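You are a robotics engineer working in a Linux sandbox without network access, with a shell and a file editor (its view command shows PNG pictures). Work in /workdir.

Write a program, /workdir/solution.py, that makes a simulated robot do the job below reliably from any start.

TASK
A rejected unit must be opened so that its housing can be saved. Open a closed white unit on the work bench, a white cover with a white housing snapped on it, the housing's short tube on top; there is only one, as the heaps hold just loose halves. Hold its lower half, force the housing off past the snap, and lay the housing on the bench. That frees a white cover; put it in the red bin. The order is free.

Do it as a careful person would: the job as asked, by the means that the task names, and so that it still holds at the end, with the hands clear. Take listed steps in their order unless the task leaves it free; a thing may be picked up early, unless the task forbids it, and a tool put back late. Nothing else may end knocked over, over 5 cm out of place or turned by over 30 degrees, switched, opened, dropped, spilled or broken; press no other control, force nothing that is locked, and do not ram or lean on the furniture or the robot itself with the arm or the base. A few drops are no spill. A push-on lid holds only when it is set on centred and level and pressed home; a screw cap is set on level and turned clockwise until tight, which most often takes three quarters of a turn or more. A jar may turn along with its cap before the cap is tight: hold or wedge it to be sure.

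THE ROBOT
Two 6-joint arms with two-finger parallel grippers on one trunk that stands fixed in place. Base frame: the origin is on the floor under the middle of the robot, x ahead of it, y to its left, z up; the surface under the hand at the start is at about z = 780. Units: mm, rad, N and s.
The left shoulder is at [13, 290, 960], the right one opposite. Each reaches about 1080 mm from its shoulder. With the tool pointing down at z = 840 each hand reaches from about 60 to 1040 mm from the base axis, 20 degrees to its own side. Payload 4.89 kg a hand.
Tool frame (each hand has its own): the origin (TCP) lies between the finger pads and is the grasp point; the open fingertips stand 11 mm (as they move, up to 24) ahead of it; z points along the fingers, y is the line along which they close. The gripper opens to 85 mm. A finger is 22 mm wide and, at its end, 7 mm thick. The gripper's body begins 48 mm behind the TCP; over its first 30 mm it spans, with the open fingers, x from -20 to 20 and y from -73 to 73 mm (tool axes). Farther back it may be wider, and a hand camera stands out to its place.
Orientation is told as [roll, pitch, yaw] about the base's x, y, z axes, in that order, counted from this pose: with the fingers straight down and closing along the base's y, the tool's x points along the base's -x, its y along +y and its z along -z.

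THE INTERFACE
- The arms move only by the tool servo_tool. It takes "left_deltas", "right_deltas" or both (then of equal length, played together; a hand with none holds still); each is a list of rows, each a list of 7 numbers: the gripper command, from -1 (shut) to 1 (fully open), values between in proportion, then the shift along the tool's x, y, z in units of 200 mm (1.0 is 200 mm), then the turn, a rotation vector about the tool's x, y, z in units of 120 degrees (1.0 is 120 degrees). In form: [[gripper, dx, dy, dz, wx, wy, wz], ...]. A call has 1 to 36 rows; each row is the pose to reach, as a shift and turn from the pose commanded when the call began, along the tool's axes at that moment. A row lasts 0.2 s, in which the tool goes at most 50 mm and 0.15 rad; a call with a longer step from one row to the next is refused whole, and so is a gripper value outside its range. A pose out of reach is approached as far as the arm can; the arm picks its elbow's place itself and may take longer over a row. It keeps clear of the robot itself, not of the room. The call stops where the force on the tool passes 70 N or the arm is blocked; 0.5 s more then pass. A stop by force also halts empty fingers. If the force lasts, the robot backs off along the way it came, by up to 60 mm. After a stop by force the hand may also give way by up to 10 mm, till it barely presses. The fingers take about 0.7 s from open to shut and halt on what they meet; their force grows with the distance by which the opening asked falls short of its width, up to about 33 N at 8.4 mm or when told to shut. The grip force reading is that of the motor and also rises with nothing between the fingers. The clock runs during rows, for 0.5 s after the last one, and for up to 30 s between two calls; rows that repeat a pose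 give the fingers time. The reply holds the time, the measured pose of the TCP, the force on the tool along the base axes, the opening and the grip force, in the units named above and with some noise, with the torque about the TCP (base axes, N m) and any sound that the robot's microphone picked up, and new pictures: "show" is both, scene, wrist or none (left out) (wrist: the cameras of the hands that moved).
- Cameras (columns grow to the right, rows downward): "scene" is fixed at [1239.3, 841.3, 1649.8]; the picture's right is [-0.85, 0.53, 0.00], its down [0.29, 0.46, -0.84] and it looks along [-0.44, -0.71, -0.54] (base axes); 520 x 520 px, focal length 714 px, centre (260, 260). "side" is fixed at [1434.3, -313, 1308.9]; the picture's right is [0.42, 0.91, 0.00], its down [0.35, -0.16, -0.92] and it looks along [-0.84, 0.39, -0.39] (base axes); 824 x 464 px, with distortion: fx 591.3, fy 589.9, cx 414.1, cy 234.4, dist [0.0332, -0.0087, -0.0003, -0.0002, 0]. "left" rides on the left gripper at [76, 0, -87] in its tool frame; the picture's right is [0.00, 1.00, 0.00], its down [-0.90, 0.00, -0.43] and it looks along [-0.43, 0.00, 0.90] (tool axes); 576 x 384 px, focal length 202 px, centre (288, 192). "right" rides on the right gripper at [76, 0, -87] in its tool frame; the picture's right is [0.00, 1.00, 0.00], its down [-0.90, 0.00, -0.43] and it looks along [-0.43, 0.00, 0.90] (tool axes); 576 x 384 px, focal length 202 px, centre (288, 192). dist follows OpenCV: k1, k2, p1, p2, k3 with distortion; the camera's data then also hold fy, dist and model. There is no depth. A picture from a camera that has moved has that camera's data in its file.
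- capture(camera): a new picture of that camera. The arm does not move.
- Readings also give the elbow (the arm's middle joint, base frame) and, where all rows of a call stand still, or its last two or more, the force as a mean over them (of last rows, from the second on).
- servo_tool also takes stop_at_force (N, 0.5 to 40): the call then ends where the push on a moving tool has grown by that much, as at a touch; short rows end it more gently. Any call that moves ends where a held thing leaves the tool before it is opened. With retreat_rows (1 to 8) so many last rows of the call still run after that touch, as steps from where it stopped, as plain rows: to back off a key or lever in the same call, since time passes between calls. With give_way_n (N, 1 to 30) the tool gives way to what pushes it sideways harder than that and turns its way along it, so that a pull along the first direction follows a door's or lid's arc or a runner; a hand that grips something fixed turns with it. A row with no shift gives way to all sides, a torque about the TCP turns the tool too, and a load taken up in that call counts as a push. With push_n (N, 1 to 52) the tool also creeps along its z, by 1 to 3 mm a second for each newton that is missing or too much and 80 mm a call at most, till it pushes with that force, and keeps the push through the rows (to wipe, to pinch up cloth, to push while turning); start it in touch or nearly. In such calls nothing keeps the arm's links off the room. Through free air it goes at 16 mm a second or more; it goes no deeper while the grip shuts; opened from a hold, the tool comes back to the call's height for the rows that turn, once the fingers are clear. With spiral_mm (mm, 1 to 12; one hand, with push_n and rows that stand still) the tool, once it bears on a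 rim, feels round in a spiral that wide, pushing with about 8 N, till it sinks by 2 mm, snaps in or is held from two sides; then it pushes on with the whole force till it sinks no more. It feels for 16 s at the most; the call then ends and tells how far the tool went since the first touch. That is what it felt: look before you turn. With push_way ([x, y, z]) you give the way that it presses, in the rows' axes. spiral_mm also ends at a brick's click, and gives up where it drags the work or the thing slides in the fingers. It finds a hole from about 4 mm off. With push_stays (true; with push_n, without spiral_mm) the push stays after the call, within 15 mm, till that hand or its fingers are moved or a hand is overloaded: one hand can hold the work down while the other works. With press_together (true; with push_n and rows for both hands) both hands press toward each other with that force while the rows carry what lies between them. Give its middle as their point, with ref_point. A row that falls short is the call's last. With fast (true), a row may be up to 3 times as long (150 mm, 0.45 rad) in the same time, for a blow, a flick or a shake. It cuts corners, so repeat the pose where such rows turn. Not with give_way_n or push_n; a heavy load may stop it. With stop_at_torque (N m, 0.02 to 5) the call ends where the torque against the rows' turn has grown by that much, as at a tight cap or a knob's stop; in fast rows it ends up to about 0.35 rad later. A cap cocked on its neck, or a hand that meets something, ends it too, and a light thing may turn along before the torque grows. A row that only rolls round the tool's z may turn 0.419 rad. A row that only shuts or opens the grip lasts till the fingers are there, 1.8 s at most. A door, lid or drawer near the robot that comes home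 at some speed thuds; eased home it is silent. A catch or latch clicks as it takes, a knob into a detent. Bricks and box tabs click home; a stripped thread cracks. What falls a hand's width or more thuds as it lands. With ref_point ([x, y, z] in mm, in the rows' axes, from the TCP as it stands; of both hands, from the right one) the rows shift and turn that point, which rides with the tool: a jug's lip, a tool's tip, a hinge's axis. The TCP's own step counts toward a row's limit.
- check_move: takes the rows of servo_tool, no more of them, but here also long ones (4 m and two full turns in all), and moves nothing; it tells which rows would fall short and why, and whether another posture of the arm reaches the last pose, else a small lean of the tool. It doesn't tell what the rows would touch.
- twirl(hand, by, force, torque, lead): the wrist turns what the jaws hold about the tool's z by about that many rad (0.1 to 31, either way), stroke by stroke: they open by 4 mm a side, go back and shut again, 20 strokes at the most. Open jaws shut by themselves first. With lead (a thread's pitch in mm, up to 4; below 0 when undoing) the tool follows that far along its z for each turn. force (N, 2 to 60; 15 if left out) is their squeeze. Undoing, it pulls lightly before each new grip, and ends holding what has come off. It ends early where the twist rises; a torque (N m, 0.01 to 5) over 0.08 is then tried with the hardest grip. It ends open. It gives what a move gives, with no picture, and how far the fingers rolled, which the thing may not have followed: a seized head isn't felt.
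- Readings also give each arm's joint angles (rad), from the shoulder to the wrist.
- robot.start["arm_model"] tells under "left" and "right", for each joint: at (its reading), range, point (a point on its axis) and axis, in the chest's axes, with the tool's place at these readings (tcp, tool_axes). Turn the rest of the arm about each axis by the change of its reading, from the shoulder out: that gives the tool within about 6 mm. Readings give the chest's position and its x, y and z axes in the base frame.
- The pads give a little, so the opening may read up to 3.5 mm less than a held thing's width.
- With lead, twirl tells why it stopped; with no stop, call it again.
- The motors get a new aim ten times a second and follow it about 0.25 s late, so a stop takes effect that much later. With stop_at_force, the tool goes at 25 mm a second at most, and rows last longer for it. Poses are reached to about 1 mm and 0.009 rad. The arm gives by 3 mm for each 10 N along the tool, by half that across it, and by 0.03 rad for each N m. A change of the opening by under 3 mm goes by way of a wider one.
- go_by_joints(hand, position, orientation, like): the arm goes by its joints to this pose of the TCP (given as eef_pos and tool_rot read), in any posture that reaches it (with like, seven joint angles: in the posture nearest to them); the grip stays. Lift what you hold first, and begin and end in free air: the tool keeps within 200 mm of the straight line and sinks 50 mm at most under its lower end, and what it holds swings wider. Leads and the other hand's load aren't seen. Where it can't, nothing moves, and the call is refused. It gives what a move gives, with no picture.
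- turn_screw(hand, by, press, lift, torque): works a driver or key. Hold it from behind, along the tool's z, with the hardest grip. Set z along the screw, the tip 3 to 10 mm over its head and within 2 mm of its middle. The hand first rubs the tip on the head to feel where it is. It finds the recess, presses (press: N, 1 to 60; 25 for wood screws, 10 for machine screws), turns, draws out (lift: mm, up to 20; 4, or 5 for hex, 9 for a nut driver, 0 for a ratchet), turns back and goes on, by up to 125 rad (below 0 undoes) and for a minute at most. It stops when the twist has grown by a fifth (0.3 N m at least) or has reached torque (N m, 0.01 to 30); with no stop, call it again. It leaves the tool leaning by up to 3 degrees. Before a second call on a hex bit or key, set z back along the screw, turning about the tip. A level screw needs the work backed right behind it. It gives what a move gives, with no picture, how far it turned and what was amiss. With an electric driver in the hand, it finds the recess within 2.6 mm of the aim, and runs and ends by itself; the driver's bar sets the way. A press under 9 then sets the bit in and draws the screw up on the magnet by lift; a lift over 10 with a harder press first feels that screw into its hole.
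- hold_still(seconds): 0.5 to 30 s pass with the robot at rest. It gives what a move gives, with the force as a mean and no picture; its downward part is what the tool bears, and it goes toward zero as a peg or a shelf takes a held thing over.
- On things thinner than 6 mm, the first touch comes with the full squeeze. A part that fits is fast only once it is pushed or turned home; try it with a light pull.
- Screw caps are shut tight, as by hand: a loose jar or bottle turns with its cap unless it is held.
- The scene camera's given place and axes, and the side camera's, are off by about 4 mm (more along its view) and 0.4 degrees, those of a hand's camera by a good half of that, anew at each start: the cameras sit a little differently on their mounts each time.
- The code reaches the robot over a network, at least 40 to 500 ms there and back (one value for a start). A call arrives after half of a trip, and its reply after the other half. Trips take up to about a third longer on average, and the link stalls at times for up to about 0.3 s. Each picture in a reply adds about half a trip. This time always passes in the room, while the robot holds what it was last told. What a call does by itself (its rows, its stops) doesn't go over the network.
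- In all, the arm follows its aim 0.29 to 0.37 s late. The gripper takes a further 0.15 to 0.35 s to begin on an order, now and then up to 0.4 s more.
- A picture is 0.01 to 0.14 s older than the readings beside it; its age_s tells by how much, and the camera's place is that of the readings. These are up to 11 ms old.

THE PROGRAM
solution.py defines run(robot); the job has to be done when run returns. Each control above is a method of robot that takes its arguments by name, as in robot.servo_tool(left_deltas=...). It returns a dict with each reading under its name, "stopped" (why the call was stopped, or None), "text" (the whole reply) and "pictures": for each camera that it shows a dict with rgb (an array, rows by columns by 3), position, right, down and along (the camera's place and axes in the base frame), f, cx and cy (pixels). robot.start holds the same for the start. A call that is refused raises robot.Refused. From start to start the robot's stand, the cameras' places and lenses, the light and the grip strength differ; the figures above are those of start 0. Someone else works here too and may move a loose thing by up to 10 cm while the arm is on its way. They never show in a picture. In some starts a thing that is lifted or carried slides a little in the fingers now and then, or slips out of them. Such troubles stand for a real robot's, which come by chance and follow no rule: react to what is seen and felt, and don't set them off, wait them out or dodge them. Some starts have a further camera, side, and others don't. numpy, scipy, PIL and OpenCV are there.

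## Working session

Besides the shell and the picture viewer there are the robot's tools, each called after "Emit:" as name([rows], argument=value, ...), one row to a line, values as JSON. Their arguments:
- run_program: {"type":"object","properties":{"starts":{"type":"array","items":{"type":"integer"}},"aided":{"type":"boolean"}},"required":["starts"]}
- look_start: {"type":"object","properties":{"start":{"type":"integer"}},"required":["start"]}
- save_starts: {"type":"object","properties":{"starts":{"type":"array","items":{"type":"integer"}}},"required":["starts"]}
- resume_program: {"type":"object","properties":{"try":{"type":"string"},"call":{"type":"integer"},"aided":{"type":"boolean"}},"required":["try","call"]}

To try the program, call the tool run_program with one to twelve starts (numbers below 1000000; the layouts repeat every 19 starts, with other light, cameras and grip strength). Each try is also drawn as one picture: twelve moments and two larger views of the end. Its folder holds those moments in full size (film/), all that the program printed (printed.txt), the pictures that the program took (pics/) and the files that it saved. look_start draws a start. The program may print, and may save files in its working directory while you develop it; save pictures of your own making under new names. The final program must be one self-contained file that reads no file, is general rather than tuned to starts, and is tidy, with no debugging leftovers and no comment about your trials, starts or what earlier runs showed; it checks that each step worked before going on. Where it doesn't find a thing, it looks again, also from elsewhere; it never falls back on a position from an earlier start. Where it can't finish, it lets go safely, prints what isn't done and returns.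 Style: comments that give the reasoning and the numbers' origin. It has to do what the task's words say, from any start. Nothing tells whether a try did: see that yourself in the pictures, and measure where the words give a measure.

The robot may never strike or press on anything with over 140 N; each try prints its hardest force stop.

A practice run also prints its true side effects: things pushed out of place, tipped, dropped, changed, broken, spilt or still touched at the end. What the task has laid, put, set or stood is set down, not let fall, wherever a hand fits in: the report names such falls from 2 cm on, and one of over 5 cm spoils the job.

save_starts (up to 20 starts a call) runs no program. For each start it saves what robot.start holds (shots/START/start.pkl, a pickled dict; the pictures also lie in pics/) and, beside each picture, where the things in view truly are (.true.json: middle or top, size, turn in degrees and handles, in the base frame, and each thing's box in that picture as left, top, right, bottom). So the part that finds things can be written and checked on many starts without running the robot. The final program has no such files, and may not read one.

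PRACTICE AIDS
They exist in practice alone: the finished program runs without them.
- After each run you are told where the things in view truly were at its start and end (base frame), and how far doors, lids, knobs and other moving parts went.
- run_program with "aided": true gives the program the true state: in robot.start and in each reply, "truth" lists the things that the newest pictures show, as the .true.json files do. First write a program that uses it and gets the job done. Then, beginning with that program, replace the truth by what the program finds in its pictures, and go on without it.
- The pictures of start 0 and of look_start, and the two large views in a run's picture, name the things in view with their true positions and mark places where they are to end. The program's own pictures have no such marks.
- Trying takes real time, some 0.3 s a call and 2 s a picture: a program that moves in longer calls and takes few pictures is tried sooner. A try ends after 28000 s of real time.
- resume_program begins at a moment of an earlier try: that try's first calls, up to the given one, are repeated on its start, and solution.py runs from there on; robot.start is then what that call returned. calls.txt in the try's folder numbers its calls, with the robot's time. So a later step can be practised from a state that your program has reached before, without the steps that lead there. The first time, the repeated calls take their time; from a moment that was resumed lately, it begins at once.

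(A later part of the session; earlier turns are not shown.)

```bash
cd /workdir; mkdir -p v; python3 -c "
import pickle,cv2,numpy as np
ims=[]
for i in range(19):
    s=pickle.load(open(f'shots/{i}/start.pkl','rb'))
    ims.append(s['pictures']['right']['rgb'][:,:,::-1])
    print(i,{c:(np.round(p['position']).tolist(),p['f'],p['rgb'].shape,p.get('dist')) for c,p in s['pictures'].items()})
ims.append(ims[0]*0)
cv2.imwrite('v/m_right.png',np.vstack([np.hstack(ims[r*3:r*3+3]) for r in range(4)]))
ims=[]
for i in range(19):
    s=pickle.load(open(f'shots/{i}/start.pkl','rb'))
    ims.append(cv2.resize(s['pictures']['scene']['rgb'][:,:,::-1],(400,400)))
ims.append(ims[0]*0)
cv2.imwrite('v/m_scene.png',np.vstack([np.hstack(ims[r*5:r*5+5]) for r in range(4)]))
s=pickle.load(open(f'shots/0/start.pkl','rb'))
a=cv2.resize(s['pictures']['side']['rgb'][295:375,255:355,::-1],None,fx=7,fy=7,interpolation=cv2.INTER_CUBIC)
b=cv2.resize(s['pictures']['scene']['rgb'][270:350,205:305,::-1],None,fx=7,fy=7,interpolation=cv2.INTER_CUBIC)
cv2.imwrite('v/z.png',np.hstack([a,b]))
"
```

```text
0 {'scene': ([1239.0, 841.0, 1650.0], 714.3, (520, 520, 3), None), 'right': ([451.0, -190.0, 1248.0], 202.0, (384, 576, 3), None), 'left': ([380.0, 133.0, 1278.0], 202.0, (384, 576, 3), None), 'side': ([1434.0, -313.0, 1309.0], 591.3, (464, 824, 3), array([ 0.0332, -0.0087, -0.0003, -0.0002,  0.    ]))}
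1 {'scene': ([1360.0, -208.0, 1434.0], 602.8, (520, 520, 3), None), 'right': ([423.0, -256.0, 1297.0], 202.0, (384, 576, 3), None), 'left': ([484.0, 263.0, 1219.0], 202.0, (384, 576, 3), None), 'side': ([426.0, -755.0, 1225.0], 545.8, (464, 824, 3), array([ 0.0332, -0.0087, -0.0003, -0.0002,  0.    ]))}
2 {'scene': ([786.0, 425.0, 1686.0], 567.7, (520, 520, 3), None), 'right': ([438.0, -226.0, 1280.0], 202.0, (384, 576, 3), None), 'left': ([376.0, 145.0, 1286.0], 202.0, (384, 576, 3), None), 'side': ([76.0, -539.0, 1319.0], 579.8, (464, 824, 3), array([ 0.0332, -0.0087, -0.0003, -0.0002,  0.    ]))}
3 {'scene': ([959.0, 678.0, 1457.0], 481.2, (520, 520, 3), None), 'right': ([413.0, -273.0, 1299.0], 202.0, (384, 576, 3), None), 'left': ([428.0, 246.0, 1274.0], 202.0, (384, 576, 3), None), 'side': ([788.0, -825.0, 1270.0], 586.6, (464, 824, 3), array([ 0.0332, -0.0087, -0.0003, -0.0002,  0.    ]))}
4 {'scene': ([1044.0, -341.0, 1673.0], 575.7, (520, 520, 3), None), 'right': ([454.0, -187.0, 1221.0], 202.0, (384, 576, 3), None), 'left': ([379.0, 135.0, 1277.0], 202.0, (384, 576, 3), None), 'side': ([628.0, 798.0, 1194.0], 620.6, (464, 824, 3), array([ 0.0332, -0.0087, -0.0003, -0.0002,  0.    ]))}
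5 {'scene': ([1048.0, 586.0, 1412.0], 615.0, (520, 520, 3), None), 'right': ([363.0, -180.0, 1321.0], 202.0, (384, 576, 3), None), 'left': ([451.0, 194.0, 1249.0], 202.0, (384, 576, 3), None), 'side': ([-169.0, -844.0, 1196.0], 620.6, (464, 824, 3), array([ 0.0332, -0.0087, -0.0003, -0.0002,  0.    ]))}
6 {'scene': ([1142.0, -775.0, 1790.0], 699.7, (520, 520, 3), None), 'right': ([455.0, -182.0, 1252.0], 202.0, (384, 576, 3), None), 'left': ([433.0, 237.0, 1290.0], 202.0, (384, 576, 3), None), 'side': ([899.0, 825.0, 1145.0], 620.6, (464, 824, 3), array([ 0.0332, -0.0087, -0.0003, -0.0002,  0.    ]))}
7 {'scene': ([1002.0, -1213.0, 1978.0], 714.3, (520, 520, 3), None), 'right': ([423.0, -256.0, 1244.0], 202.0, (384, 576, 3), None), 'left': ([440.0, 222.0, 1290.0], 202.0, (384, 576, 3), None), 'side': ([349.0, 693.0, 1256.0], 620.6, (464, 824, 3), array([ 0.0332, -0.0087, -0.0003, -0.0002,  0.    ]))}
8 {'scene': ([1229.0, 727.0, 1653.0], 714.3, (520, 520, 3), None), 'right': ([412.0, -276.0, 1223.0], 202.0, (384, 576, 3), None), 'left': ([451.0, 192.0, 1260.0], 202.0, (384, 576, 3), None), 'side': ([176.0, 593.0, 1250.0], 620.6, (464, 824, 3), array([ 0.0332, -0.0087, -0.0003, -0.0002,  0.    ]))}
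9 {'scene': ([848.0, 436.0, 1686.0], 517.9, (520, 520, 3), None), 'right': ([433.0, -235.0, 1226.0], 202.0, (384, 576, 3), None), 'left': ([449.0, 198.0, 1280.0], 202.0, (384, 576, 3), None), 'side': ([330.0, 669.0, 1206.0], 620.6, (464, 824, 3), array([ 0.0332, -0.0087, -0.0003, -0.0002,  0.    ]))}
10 {'scene': ([1234.0, 194.0, 1594.0], 541.6, (520, 520, 3), None), 'right': ([449.0, -196.0, 1247.0], 202.0, (384, 576, 3), None), 'left': ([449.0, 197.0, 1272.0], 202.0, (384, 576, 3), None), 'side': ([687.0, -790.0, 1256.0], 555.3, (464, 824, 3), array([ 0.0332, -0.0087, -0.0003, -0.0002,  0.    ]))}
11 {'scene': ([1007.0, 582.0, 1461.0], 587.5, (520, 520, 3), None), 'right': ([439.0, -222.0, 1292.0], 202.0, (384, 576, 3), None), 'left': ([438.0, 221.0, 1226.0], 202.0, (384, 576, 3), None), 'side': ([284.0, -737.0, 1153.0], 562.0, (464, 824, 3), array([ 0.0332, -0.0087, -0.0003, -0.0002,  0.    ]))}
12 {'scene': ([855.0, -684.0, 1438.0], 467.3, (520, 520, 3), None), 'right': ([366.0, -170.0, 1314.0], 202.0, (384, 576, 3), None), 'left': ([444.0, 212.0, 1271.0], 202.0, (384, 576, 3), None), 'side': ([244.0, -682.0, 1165.0], 521.8, (464, 824, 3), array([ 0.0332, -0.0087, -0.0003, -0.0002,  0.    ]))}
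13 {'scene': ([838.0, 574.0, 1529.0], 636.9, (520, 520, 3), None), 'right': ([431.0, -241.0, 1214.0], 202.0, (384, 576, 3), None), 'left': ([461.0, 163.0, 1250.0], 202.0, (384, 576, 3), None), 'side': ([117.0, -1049.0, 1238.0], 620.6, (464, 824, 3), array([ 0.0332, -0.0087, -0.0003, -0.0002,  0.    ]))}
14 {'scene': ([805.0, -636.0, 1534.0], 474.8, (520, 520, 3), None), 'right': ([436.0, -230.0, 1244.0], 202.0, (384, 576, 3), None), 'left': ([445.0, 206.0, 1278.0], 202.0, (384, 576, 3), None), 'side': ([-14.0, -940.0, 1180.0], 620.6, (464, 824, 3), array([ 0.0332, -0.0087, -0.0003, -0.0002,  0.    ]))}
15 {'scene': ([1100.0, -270.0, 1635.0], 526.7, (520, 520, 3), None), 'right': ([427.0, -245.0, 1294.0], 202.0, (384, 576, 3), None), 'left': ([452.0, 190.0, 1231.0], 202.0, (384, 576, 3), None), 'side': ([166.0, 1021.0, 1219.0], 620.6, (464, 824, 3), array([ 0.0332, -0.0087, -0.0003, -0.0002,  0.    ]))}
16 {'scene': ([926.0, -626.0, 1495.0], 493.1, (520, 520, 3), None), 'right': ([416.0, -268.0, 1316.0], 202.0, (384, 576, 3), None), 'left': ([462.0, 158.0, 1228.0], 202.0, (384, 576, 3), None), 'side': ([250.0, 995.0, 1392.0], 620.6, (464, 824, 3), array([ 0.0332, -0.0087, -0.0003, -0.0002,  0.    ]))}
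17 {'scene': ([824.0, -539.0, 1620.0], 546.4, (520, 520, 3), None), 'right': ([414.0, -271.0, 1244.0], 202.0, (384, 576, 3), None), 'left': ([443.0, 212.0, 1220.0], 202.0, (384, 576, 3), None), 'side': ([51.0, -582.0, 1169.0], 604.4, (464, 824, 3), array([ 0.0332, -0.0087, -0.0003, -0.0002,  0.    ]))}
18 {'scene': ([1018.0, 273.0, 1689.0], 516.2, (520, 520, 3), None), 'right': ([426.0, -251.0, 1284.0], 202.0, (384, 576, 3), None), 'left': ([510.0, 246.0, 1226.0], 202.0, (384, 576, 3), None), 'side': ([74.0, -591.0, 1172.0], 573.9, (464, 824, 3), array([ 0.0332, -0.0087, -0.0003, -0.0002,  0.    ]))}
```

View /workdir/v/m_right.png

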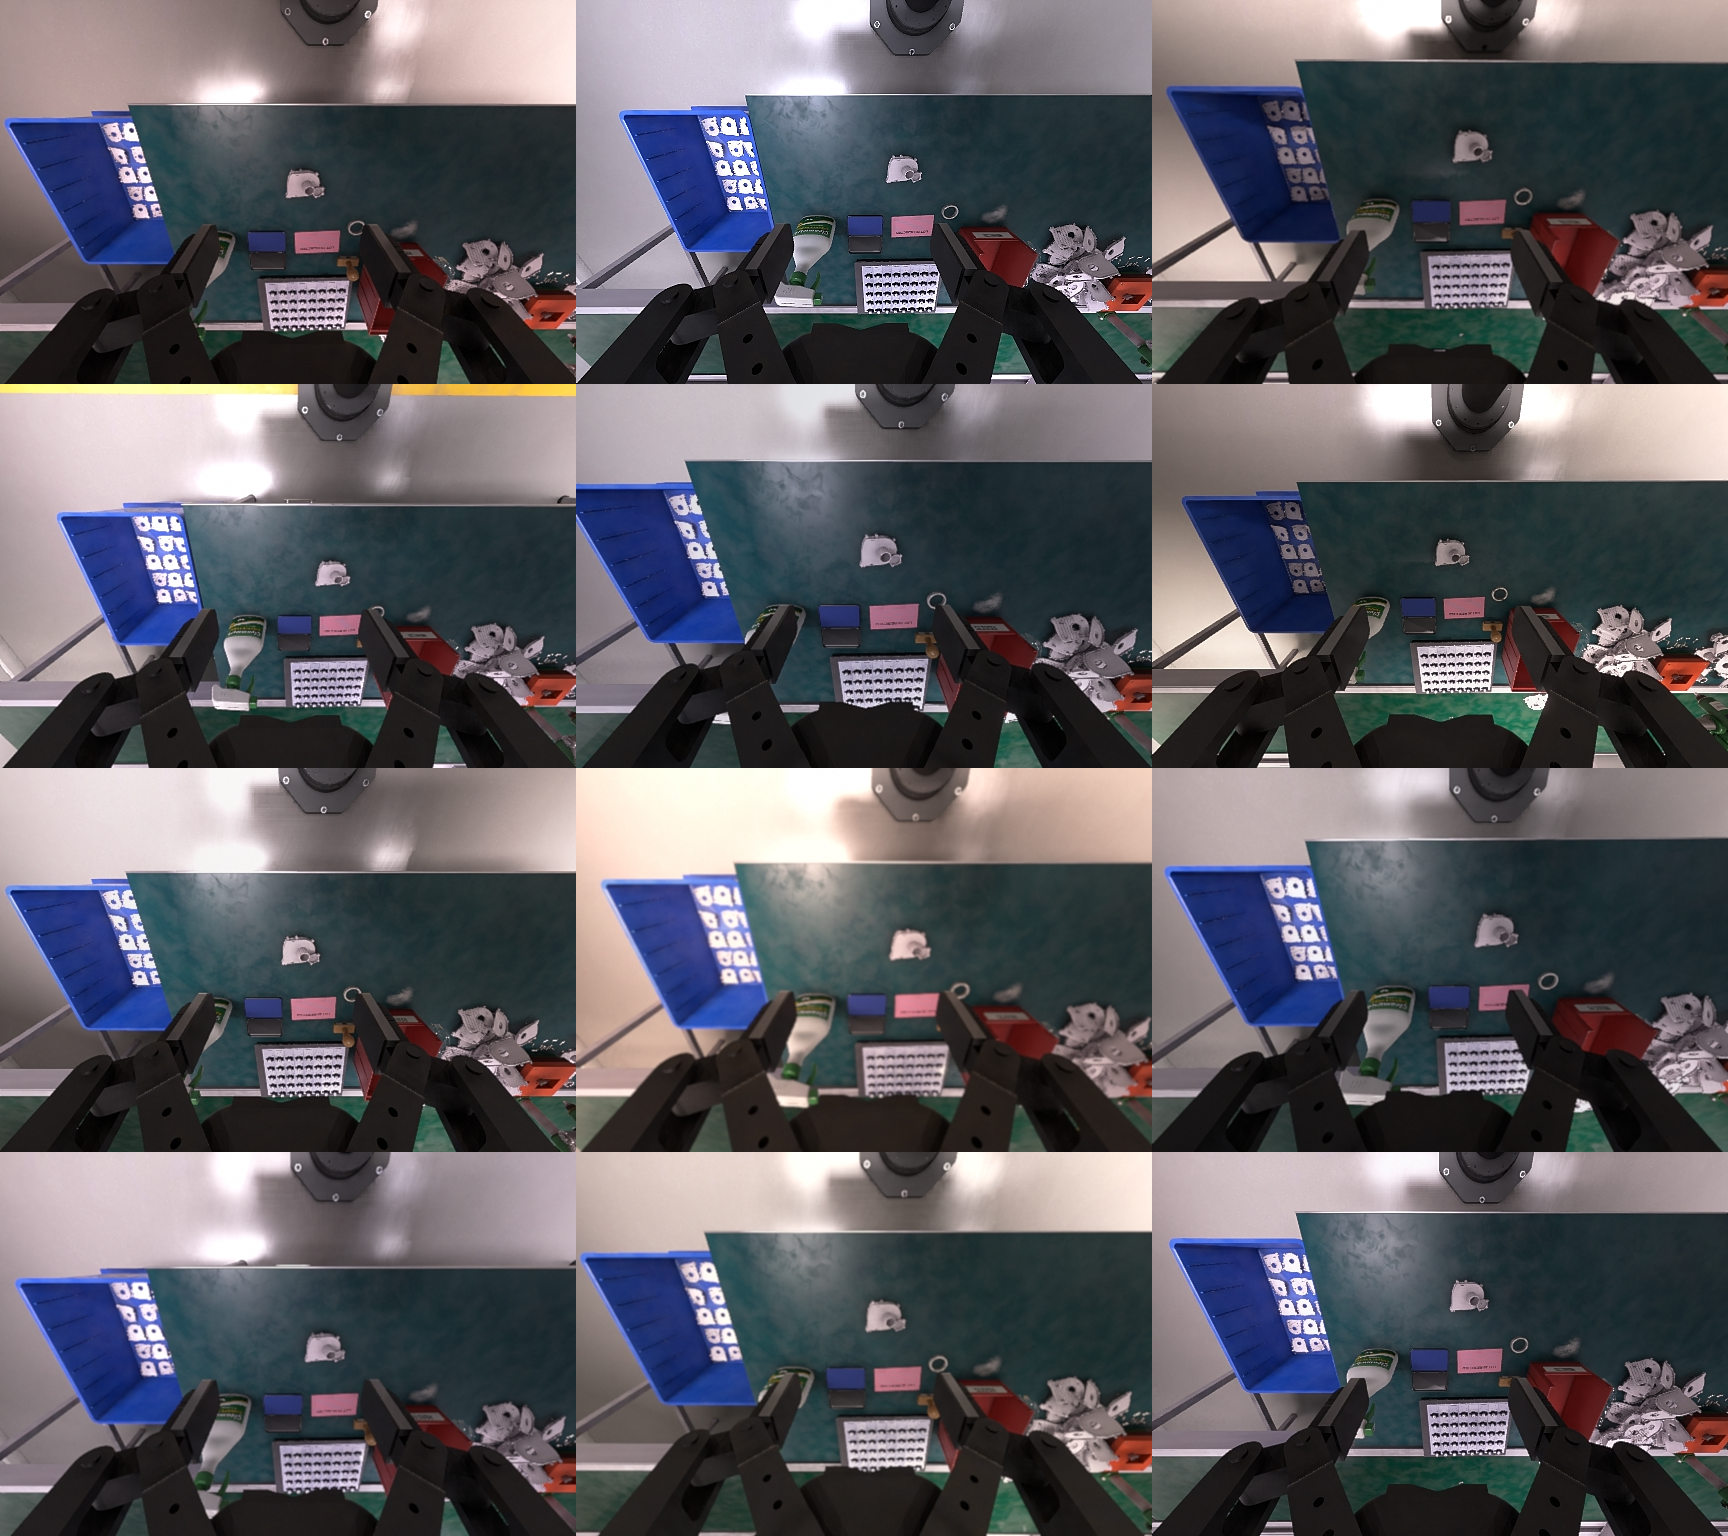

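View /workdir/v/m_scene.png

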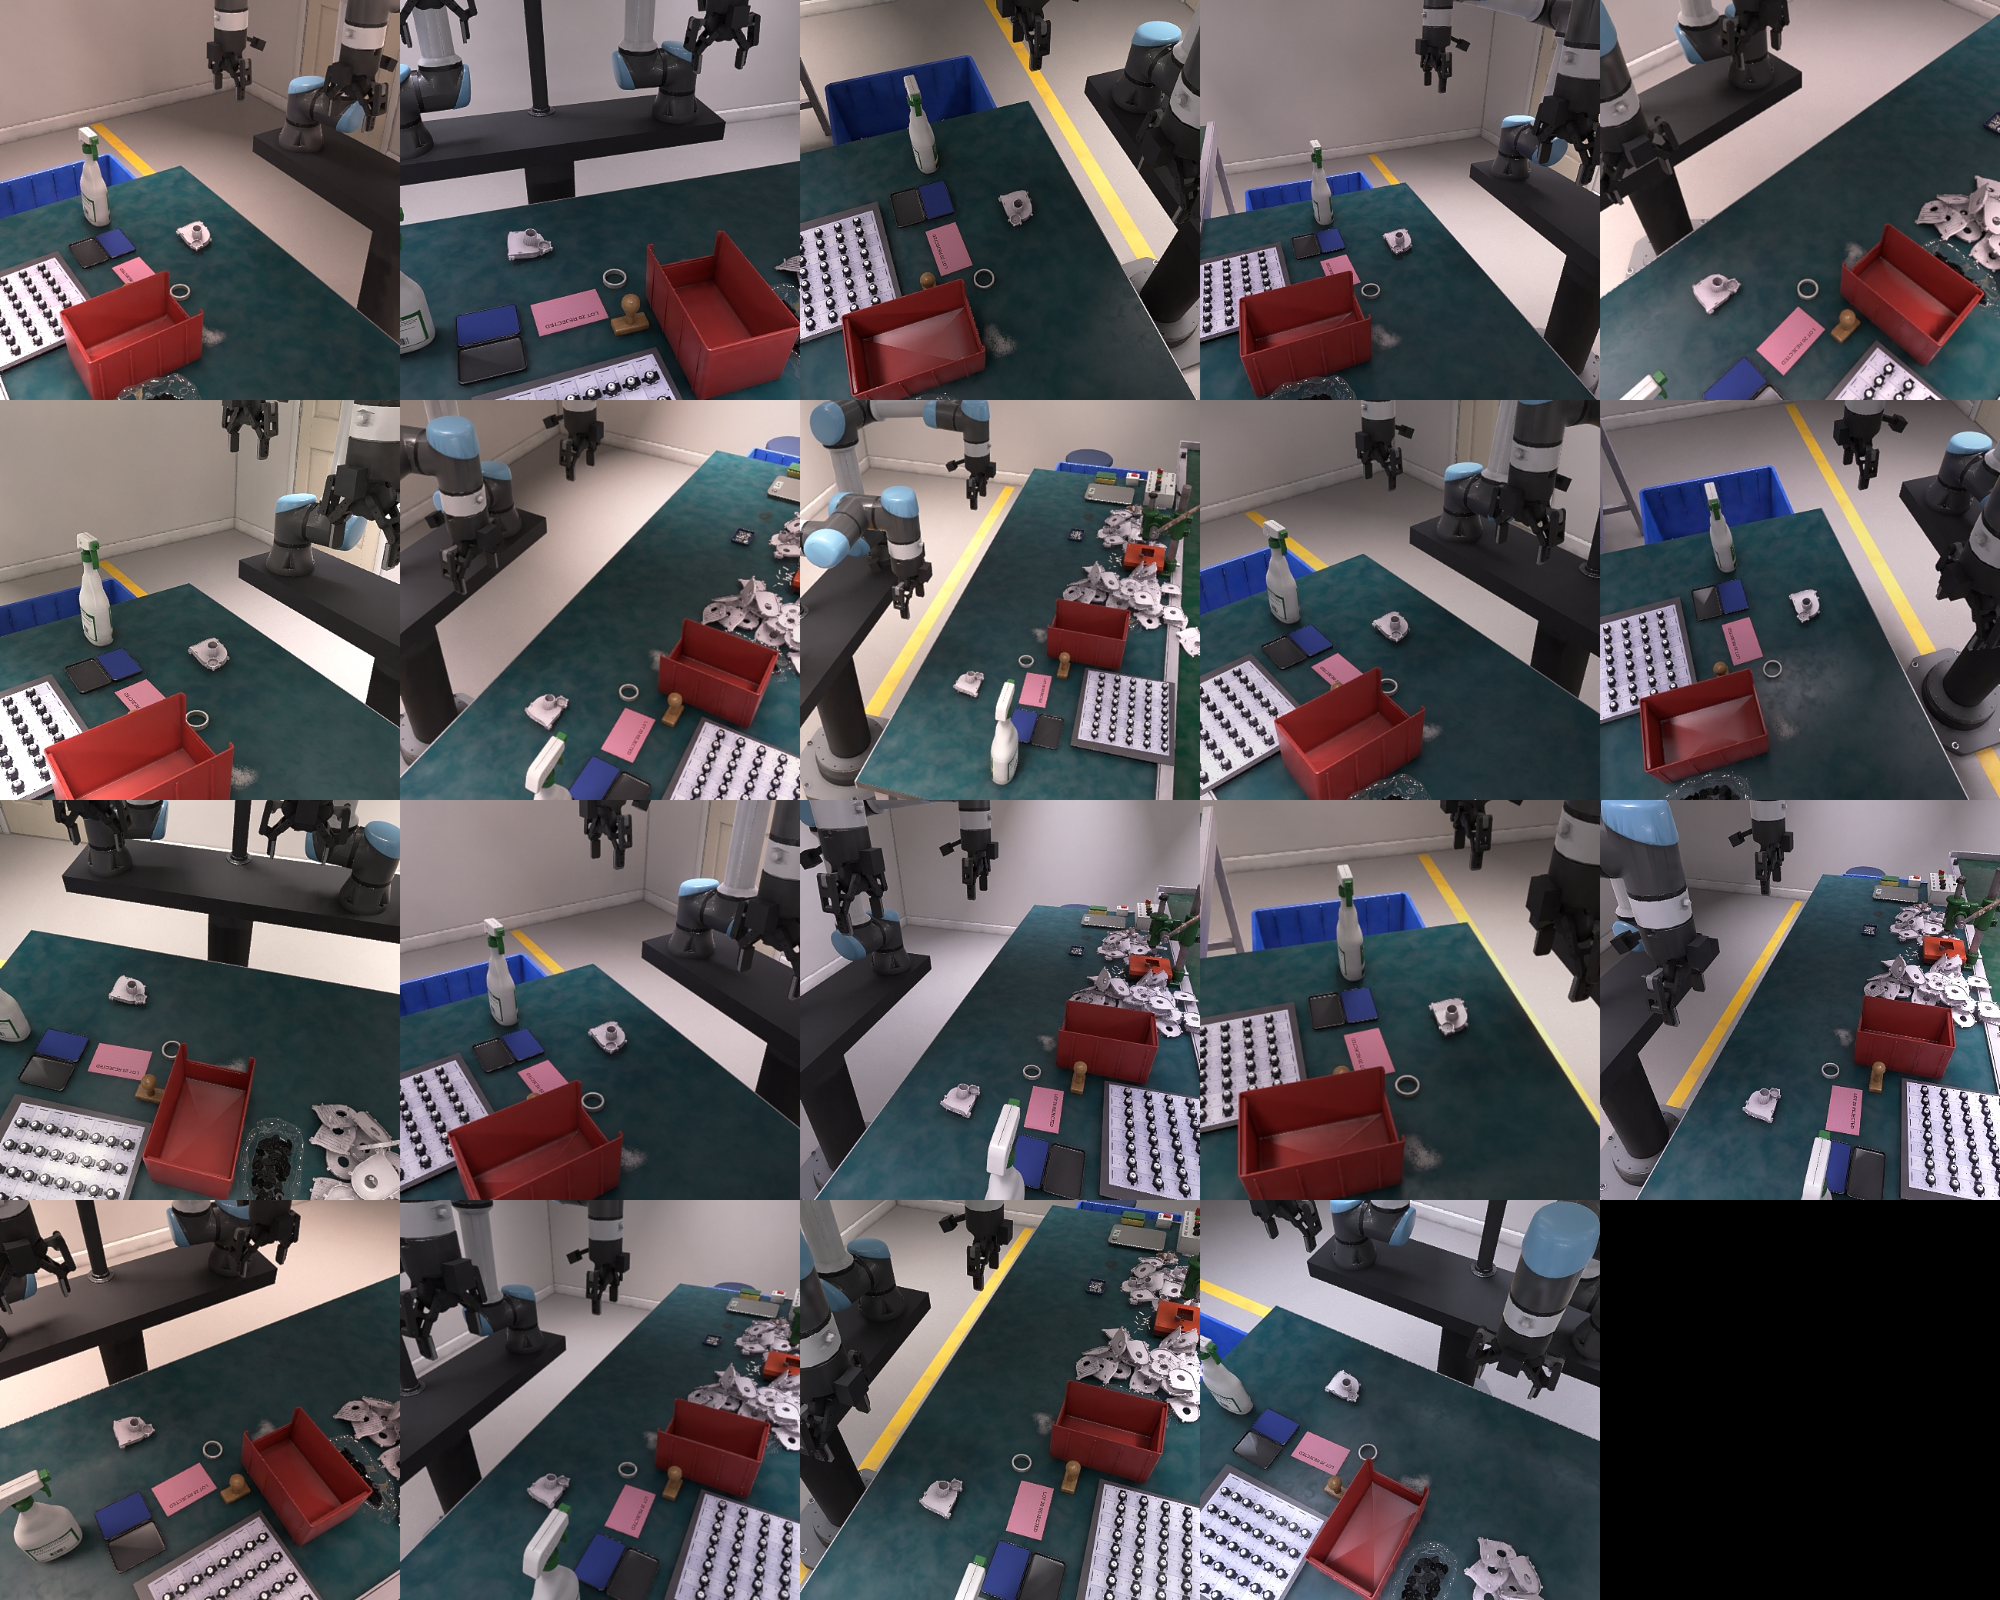

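View /workdir/v/z.png

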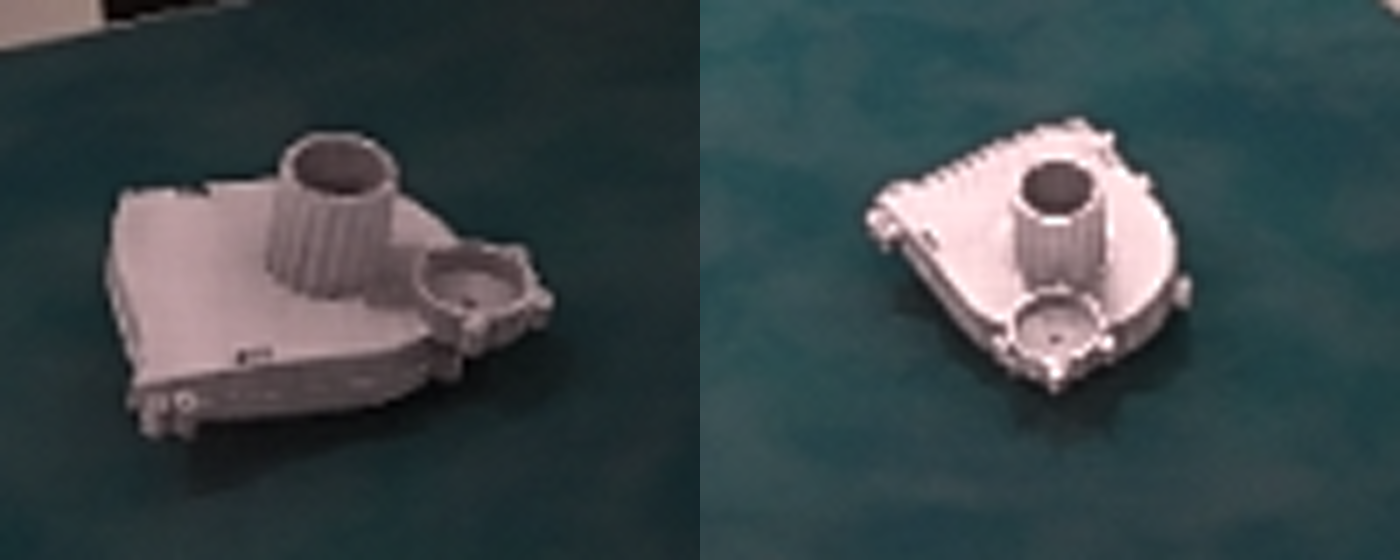

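```bash
cd /workdir; python3 -c "
import pickle,cv2,numpy as np,json
ims=[]
for i in range(19):
    s=pickle.load(open(f'shots/{i}/start.pkl','rb'))
    d=json.load(open(f'shots/{i}/pics/000_right.true.json'))['things']
    b=[t for t in d if t['name']=='reject bin']
    if not b: b=[t for t in json.load(open(f'shots/{i}/pics/000_scene.true.json'))['things'] if t['name']=='reject bin']
    P=np.array([b[0]['centre'][0]-307,-150,805.])
    p=s['pictures']['side']
    r=P-p['position']; z=r@p['along']
    u=p['cx']+p['f']*(r@p['right'])/z; v=p['cy']+p['f']*(r@p['down'])/z
    k=400/(130*p['f']/z)
    M=np.array([[k,0,200-k*u],[0,k,150-k*v]])
    im=cv2.warpAffine(p['rgb'][:,:,::-1],M,(400,300),flags=cv2.INTER_CUBIC)
    im=(255*(im/255.)**0.7).astype(np.uint8)
    cv2.putText(im,str(i),(5,20),0,0.7,(0,255,255),2)
    ims.append(im)
ims.append(ims[0]*0)
cv2.imwrite('v/z.png',np.vstack([np.hstack(ims[r*5:r*5+5]) for r in range(4)]))
"
```

```text
(no output)
```

View /workdir/v/z.png

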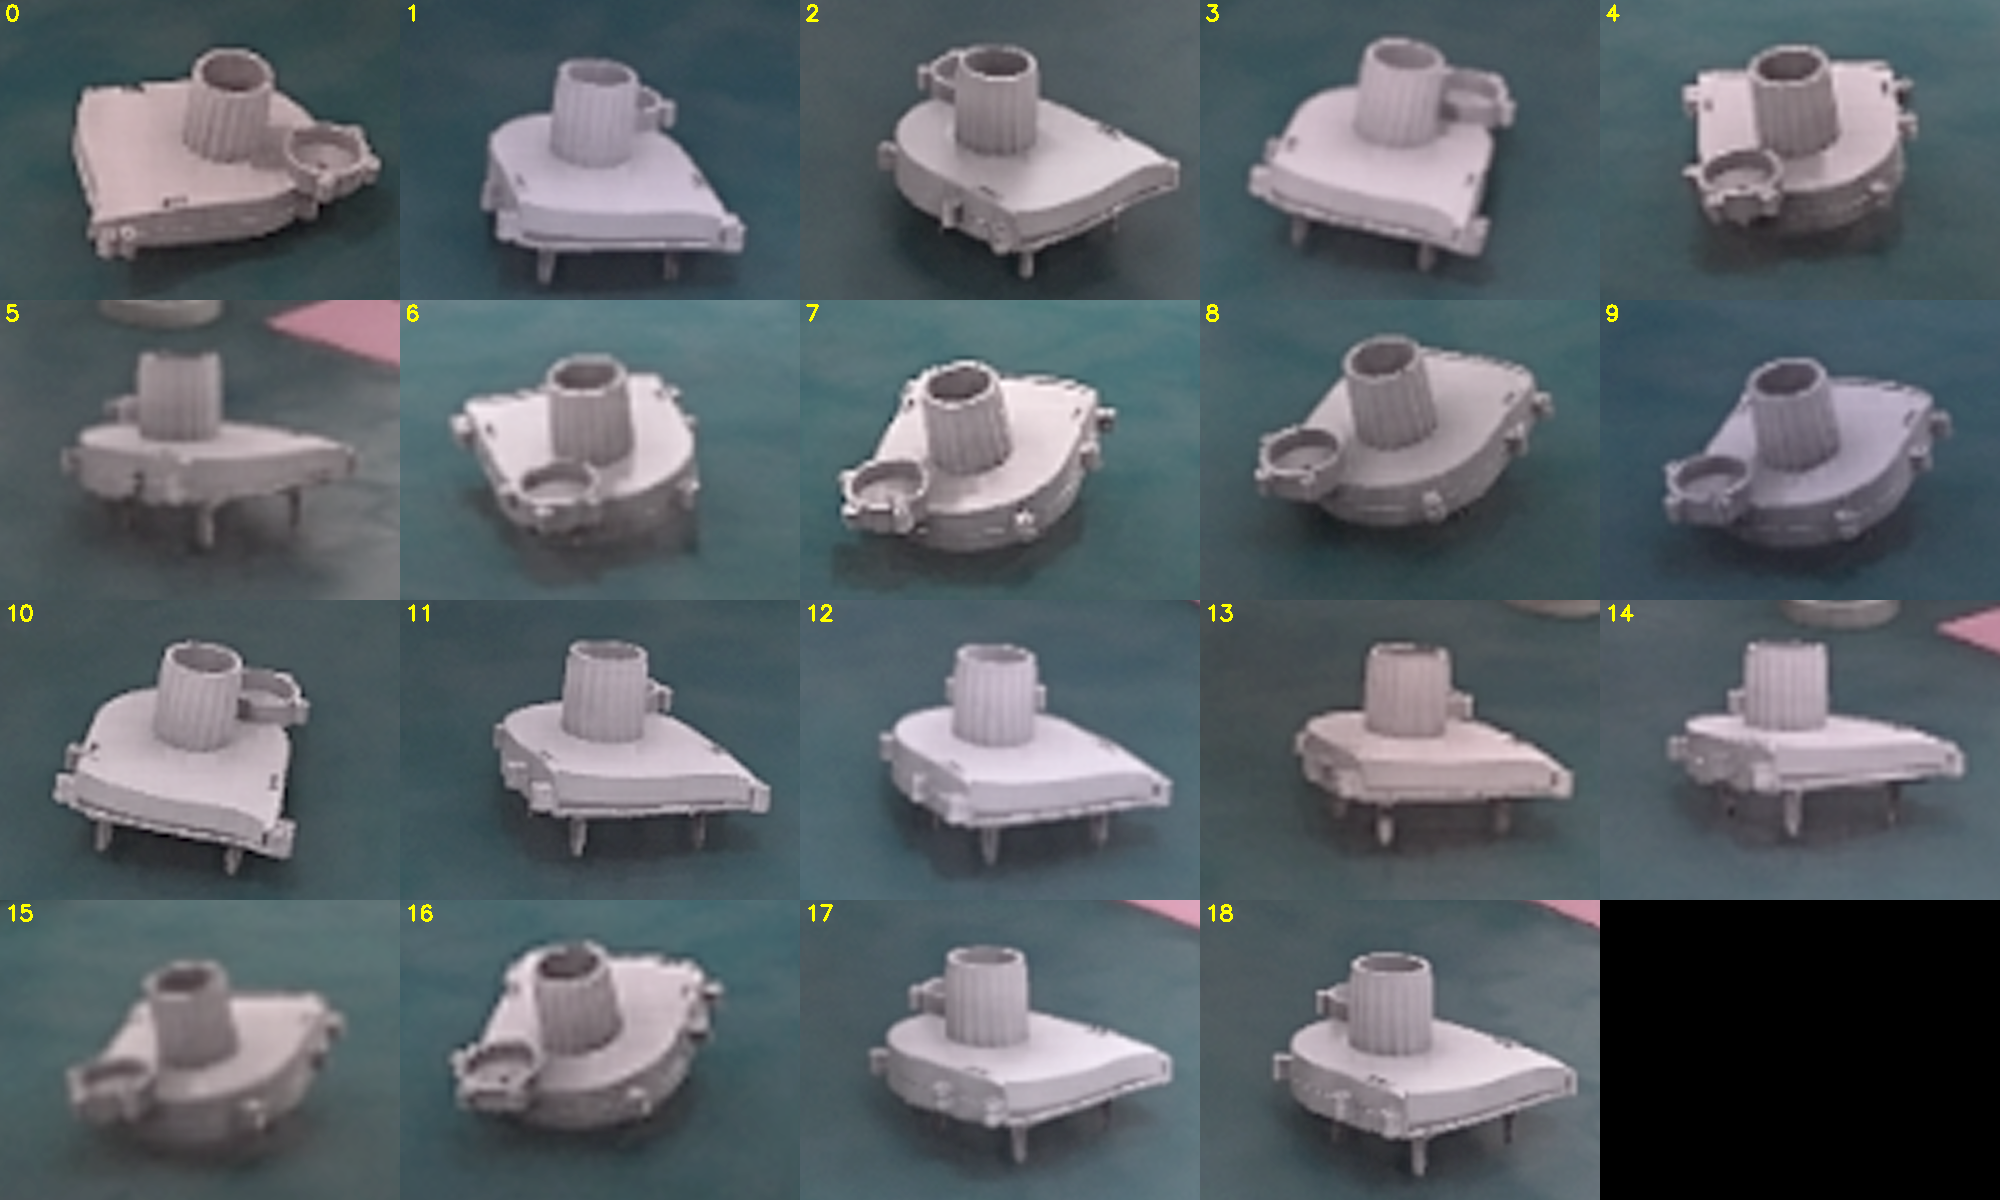

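```bash
cd /workdir; mkdir -p dev; cat > dev/lib.py <<'EOF'
import numpy as np, cv2, pickle, time
from scipy.spatial.transform import Rotation as Rot
np.set_printoptions(precision=2, suppress=True, linewidth=160)
R0 = np.diag([-1., 1., -1.])
CAM = np.array([76., 0., -87.])
def unit(v):
    v = np.asarray(v, float); return v/np.linalg.norm(v)
def rpy2R(r): return Rot.from_euler('xyz', r).as_matrix() @ R0
def R2rpy(R): return Rot.from_matrix(R @ R0.T).as_euler('xyz')
def rot(axis, deg): return Rot.from_rotvec(unit(axis)*np.radians(deg)).as_matrix()
def frame(z, x=None, y=None):
    z = unit(z)
    if x is not None:
        x = unit(np.asarray(x, float) - z*np.dot(x, z)); y = np.cross(z, x)
    else:
        y = unit(np.asarray(y, float) - z*np.dot(y, z)); x = np.cross(y, z)
    return np.column_stack([x, y, z])
class Bot:
    def __init__(s, robot):
        s.r = robot; s.last = robot.start; s.p = {}; s.R = {}; s.g = {}; s.shots = []
        for h in ('left', 'right'):
            s.sync(h); s.g[h] = 1.0 if s.last[h+'_grip_force'] < 5 and s.last[h+'_opening'] > 80 else (-1.0 if s.last[h+'_grip_force'] > 10 else s.last[h+'_opening']/42.5-1)
    def meas(s, h): return np.array(s.last[h+'_eef_pos'], float), rpy2R(s.last[h+'_tool_rot'])
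    def sync(s, h): s.p[h], s.R[h] = s.meas(h)
    def rows(s, h, p, R, g, n, hold=0):
        d = s.R[h].T @ (np.asarray(p, float) - s.p[h]); w = Rot.from_matrix(s.R[h].T @ R).as_rotvec()
        return [[g, *(d*min(1, (i+1)/n)/200), *(w*min(1, (i+1)/n)/np.radians(120))] for i in range(n+hold)]
    def move(s, h, p=None, R=None, g=None, step=40, astep=0.13, hold=0, **kw):
        p = s.p[h] if p is None else np.asarray(p, float); R = s.R[h] if R is None else R
        if g is not None: s.g[h] = g
        while True:
            w = Rot.from_matrix(s.R[h].T @ R).as_rotvec()
            n = max(1, int(np.ceil(max(np.linalg.norm(p-s.p[h])/step, np.linalg.norm(w)/astep))))
            if n+hold <= 36: pp, RR, m, hh = p, R, n, hold
            else:
                m = 36-hold; hh = 0; pp = s.p[h]+(p-s.p[h])*m/n; RR = s.R[h] @ Rot.from_rotvec(w*m/n).as_matrix()
            s.last = s.r.servo_tool(**{h+'_deltas': [[float(v) for v in r] for r in s.rows(h, pp, RR, s.g[h], m, hh)]}, **kw)
            mp, mR = s.meas(h)
            if s.last['stopped']:
                print('STOP', h, s.last['stopped']); s.sync(h); return s.last
            s.p[h], s.R[h] = pp, RR
            e = np.linalg.norm(mp-pp); ea = np.linalg.norm(Rot.from_matrix(mR.T@RR).as_rotvec())
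            if e > 15 or ea > 0.1:
                print('SHORT', h, e, ea, s.last['text']); s.sync(h); return s.last
            if n+hold <= 36: return s.last
    def goto(s, h, p, R, like=None):
        kw = {} if like is None else dict(like=[float(v) for v in like])
        s.last = s.r.go_by_joints(hand=h, position=[float(v) for v in p], orientation=[float(v) for v in R2rpy(R)], **kw)
        s.sync(h)
    def show(s, h, tag=''):
        l = s.last
        print(tag, h, 't', l['time_s'], 'pos', l[h+'_eef_pos'], 'rot', l[h+'_tool_rot'], 'F', l[h+'_ft_force'], 'T', l[h+'_wrist_torque'], 'open', l[h+'_opening'], 'grip', l[h+'_grip_force'], 'q', np.array(l[h+'_joint angles']))
    def snap(s, cam, tag=''):
        r = s.r.capture(camera=cam); p = dict(r['pictures'][cam]); p['tag'] = tag; p['cam'] = cam; p['truth'] = r.get('truth')
        for h in ('left', 'right'):
            p[h+'_pose'] = (np.array(s.last[h+'_eef_pos']), rpy2R(s.last[h+'_tool_rot'])); p[h+'_opening'] = s.last[h+'_opening']
        s.shots.append(p); return p
    def save(s): pickle.dump(s.shots, open('shots.pkl', 'wb'))
def truth(reply, name, near=None):
    t = reply['truth']; t = t['things'] if isinstance(t, dict) else t
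    c = [x for x in t if x['name'] == name]
    if near is not None: c.sort(key=lambda x: np.linalg.norm(np.array(x['centre'])-near))
    return c[0] if c else None
EOF
cat > dev/e1.py <<'EOF'
def run(robot):
    b = Bot(robot)
    print(robot.start['truth'])
    c = np.array(truth(robot.start, 'plastic housing')['centre']); print(c)
    try:
        b.move('left', [450, 350, 1150])
        for yaw, tilt, dist in [(0,0,90),(0,-25,75),(60,0,50),(120,0,50),(-60,0,50),(-120,0,50),(0,0,50)]:
            R = rot([0,0,1], yaw) @ rot([0,1,0], -tilt) @ R0
            b.move('right', c - R[:,2]*dist + np.array([0,0,0]), R)
            b.show('right'); b.snap('right', f'{yaw} {tilt}')
        for yaw, tilt in [(0,30),(0,55),(45,55),(-45,55)]:
            R = rot([0,0,1], yaw) @ rot([0,1,0], -tilt) @ R0
            b.move('right', c - R[:,2]*60 + np.array([0,0,25]), R)
            b.show('right'); b.snap('right', f'{yaw} {tilt}')
    finally:
        b.save()
EOF
cat dev/lib.py dev/e1.py > solution.py
```

```text
(no output)
```

Emit:
run_program(starts=[0], aided=true)

```text
start 0: the program ran to its end; ended at 34 s after 23 calls; force stops 0; side effects: none; picture: runs/002_start0/film.png
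truly, at the start (base frame, mm): plastic cover middle [641.0, -157.0, 789.0], turned -89.0 degrees; reject bin middle [950.0, 115.0, 842.0], turned -90.0 degrees; spray bottle trigger middle [820.0, -354.0, 1005.0], turned to -0.0 degrees (shut 0.0, open 20.0); plastic housing middle [645.0, -147.0, 814.0], turned -89.0 degrees
truly, at the end (base frame, mm): plastic cover middle [641.0, -157.0, 789.0], turned -89.0 degrees; reject bin middle [950.0, 115.0, 842.0], turned -90.0 degrees; plastic housing middle [645.0, -147.0, 814.0], turned -89.0 degrees; empty tape core middle [780.0, 0.0, 785.0], turned -90.0 degrees; lot card middle [835.0, -105.0, 781.0], turned -87.0 degrees; ink pad middle [829.0, -250.0, 784.0], turned -90.0 degrees; rubber stamp middle [900.0, -10.0, 819.0], turned -90.0 degrees; ink pad lid middle [903.0, -250.0, 783.0], turned to -0.0 degrees (shut 180.0, open 0.0); spray bottle trigger middle [820.0, -354.0, 1005.0], turned to -0.0 degrees (shut 0.0, open 20.0); spray bottle middle [820.0, -390.0, 915.0], turned -90.0 degrees
truly, parts that move: spray bottle trigger turns from 0 (shut) to 20 (open) degrees: -0 at the start, -0 to -0 on the way, -0 at the end; ink pad lid turns from 180 (shut) to 0 (open) degrees: -0 at the start, -0 to -0 on the way, -0 at the end
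'size': [81.0, 76.0, 19.0], 'yaw': -89.0, 'tilt': 13, 'foot_top_z': [767.0, 810.0]}, {'name': 'reject bin', 'centre': [950.0, 115.0, 842.0], 'size': [150.0, 235.0, 125.0], 'yaw': -90.0, 'tilt': 0, 'foot_top_z': [780.0, 905.0], 'handles': [[836.0, 115.0, 845.0]]}, {'name': 'spray bottle trigger', 'centre': [820.0, -354.0, 1005.0], 'handles': [[820.0, -347.0, 1000.0]], 'moves': 'turns', 'axis': [-1.0, 0.0, 0.0], 'pivot': [820.0, -358.0, 1028.0], 'now': -0.0, 'shut_open': [0.0, 20.0]}, {'name': 'plastic housing', 'centre': [645.0, -147.0, 814.0], 'size': [92.0, 76.0, 34.0], 'yaw': -89.0, 'tilt': 13, 'foot_top_z': [784.0, 844.0]}]
[ 645. -147.  814.]
 right t 4.2 pos [643.2, -147.5, 903.9] rot [0.0, 0.002, 0.0] F [0.4, 0.1, -0.1] T [-0.02, -0.01, 0.0] open 85.3 grip 0.0 q [0.23 0.46 0.   1.63 2.09 1.57 0.23]
 right t 6.1 pos [675.7, -147.0, 881.4] rot [0.002, 0.433, 0.002] F [0.3, -0.4, 0.6] T [0.0, 0.02, 0.01] open 85.3 grip 0.1 q [0.19 0.76 0.   1.14 1.47 1.49 0.17]
 right t 8.8 pos [645.0, -146.6, 865.0] rot [-0.002, -0.002, 1.044] F [0.0, -0.7, -0.1] T [0.0, 0.02, -0.01] open 85.3 grip 0.0 q [ 0.23  0.51  0.    1.66  2.18  1.57 -0.81]
 right t 11.4 pos [645.3, -146.8, 863.8] rot [0.0, -0.002, 2.098] F [0.7, -0.8, 0.1] T [-0.02, -0.02, 0.01] open 85.3 grip 0.2 q [ 0.23  0.52  0.    1.66  2.18  1.57 -1.87]
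 right t 17.3 pos [645.0, -146.3, 864.5] rot [0.0, 0.002, -1.047] F [0.6, -0.5, 0.3] T [-0.01, 0.0, -0.02] open 85.3 grip 0.1 q [0.23 0.52 0.   1.66 2.18 1.57 1.28]
 right t 20.0 pos [644.4, -147.0, 864.4] rot [-0.002, 0.002, -2.095] F [0.0, -0.4, 0.6] T [0.02, 0.04, 0.02] open 85.3 grip 0.1 q [0.23 0.51 0.   1.67 2.18 1.57 2.32]
 right t 24.3 pos [646.0, -145.8, 863.2] rot [0.002, 0.003, -0.002] F [-0.9, 0.4, -0.4] T [0.02, 0.0, -0.01] open 85.3 grip 0.0 q [0.23 0.52 0.   1.66 2.17 1.57 0.23]
 right t 26.1 pos [614.8, -146.8, 891.2] rot [0.002, -0.52, -0.002] F [-0.2, -0.1, -0.3] T [-0.02, 0.04, 0.02] open 85.3 grip 0.2 q [0.3  0.38 0.   2.07 2.95 1.72 0.26]
 right t 27.8 pos [597.4, -146.9, 873.8] rot [-0.004, -0.962, 0.005] F [0.0, -0.2, 0.4] T [-0.02, -0.01, -0.03] open 85.3 grip 0.0 q [0.36 0.61 0.   2.25 3.78 1.87 0.21]
 right t 30.1 pos [610.6, -181.3, 873.7] rot [0.0, -0.958, 0.785] F [-0.6, 0.2, 1.2] T [-0.01, 0.0, -0.04] open 85.3 grip 0.0 q [-0.09  0.55  0.    2.32  3.61  0.89 -0.6 ]
 right t 33.6 pos [610.4, -111.5, 872.7] rot [0.0, -0.961, -0.783] F [0.8, 0.6, 0.2] T [0.04, 0.0, -0.01] open 85.3 grip 0.1 q [0.61 0.65 0.   1.84 2.74 2.51 1.26]
```

```bash
cd /workdir; ls -R runs/002_start0 | head -60; cat runs/002_start0/calls.txt | head -8; cat > dev/mont.py <<'EOF'
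import pickle,sys,cv2,numpy as np
def proj(p,P):
    r=np.asarray(P,float)-p['position']; z=r@p['along']
    return np.stack([p['cx']+p['f']*(r@p['right'])/z, p['cy']+p['f']*(r@p['down'])/z],-1),z
def crop(p,P,mm=140,W=600,H=450,gam=0.8):
    (u,v),z=proj(p,P); k=W/(mm*p['f']/z)
    M=np.array([[k,0,W/2-k*u],[0,k,H/2-k*v]])
    im=cv2.warpAffine(p['rgb'][:,:,::-1],M,(W,H),flags=cv2.INTER_CUBIC)
    return (255*(im/255.)**gam).astype(np.uint8),M
def tile(ims,n):
    ims=list(ims)
    while len(ims)%n: ims.append(ims[0]*0)
    return np.vstack([np.hstack(ims[i:i+n]) for i in range(0,len(ims),n)])
if __name__=='__main__':
    S=pickle.load(open(sys.argv[1]+'/shots.pkl','rb')); P=np.array(eval(sys.argv[2]),float)
    ims=[]
    for i,p in enumerate(S):
        im,_=crop(p,P,W=500,H=400); cv2.putText(im,f"{i} {p['tag']}",(5,20),0,0.6,(0,255,255),2); ims.append(im)
    cv2.imwrite('v/z.png',tile(ims,4))
EOF
python3 dev/mont.py runs/002_start0 645,-147,808
```

```text
runs/002_start0:
calls.txt
film
film.png
pics
printed.txt
shots.pkl
solution.py

runs/002_start0/film:
00_0s.png
01_6s.png
02_6s.png
03_11s.png
04_11s.png
05_17s.png
06_17s.png
07_24s.png
08_24s.png
09_30s.png
10_30s.png
11_34s.png

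runs/002_start0/pics:
000_left.json
000_left.png
000_right.json
000_right.png
000_scene.json
000_scene.png
000_side.json
000_side.png
003_right.json
003_right.png
006_right.json
006_right.png
008_right.json
008_right.png
011_right.json
011_right.png
014_right.json
014_right.png
016_right.json
016_right.png
019_right.json
019_right.png
021_right.json
021_right.png
023_right.json
023_right.png
026_right.json
026_right.png
028_right.json
028_right.png
1 1.9 s servo_tool
2 4.2 s servo_tool
3 4.3 s capture
4 6.1 s servo_tool
5 6.2 s capture
6 8.8 s servo_tool
7 8.9 s capture
8 11.4 s servo_tool
```

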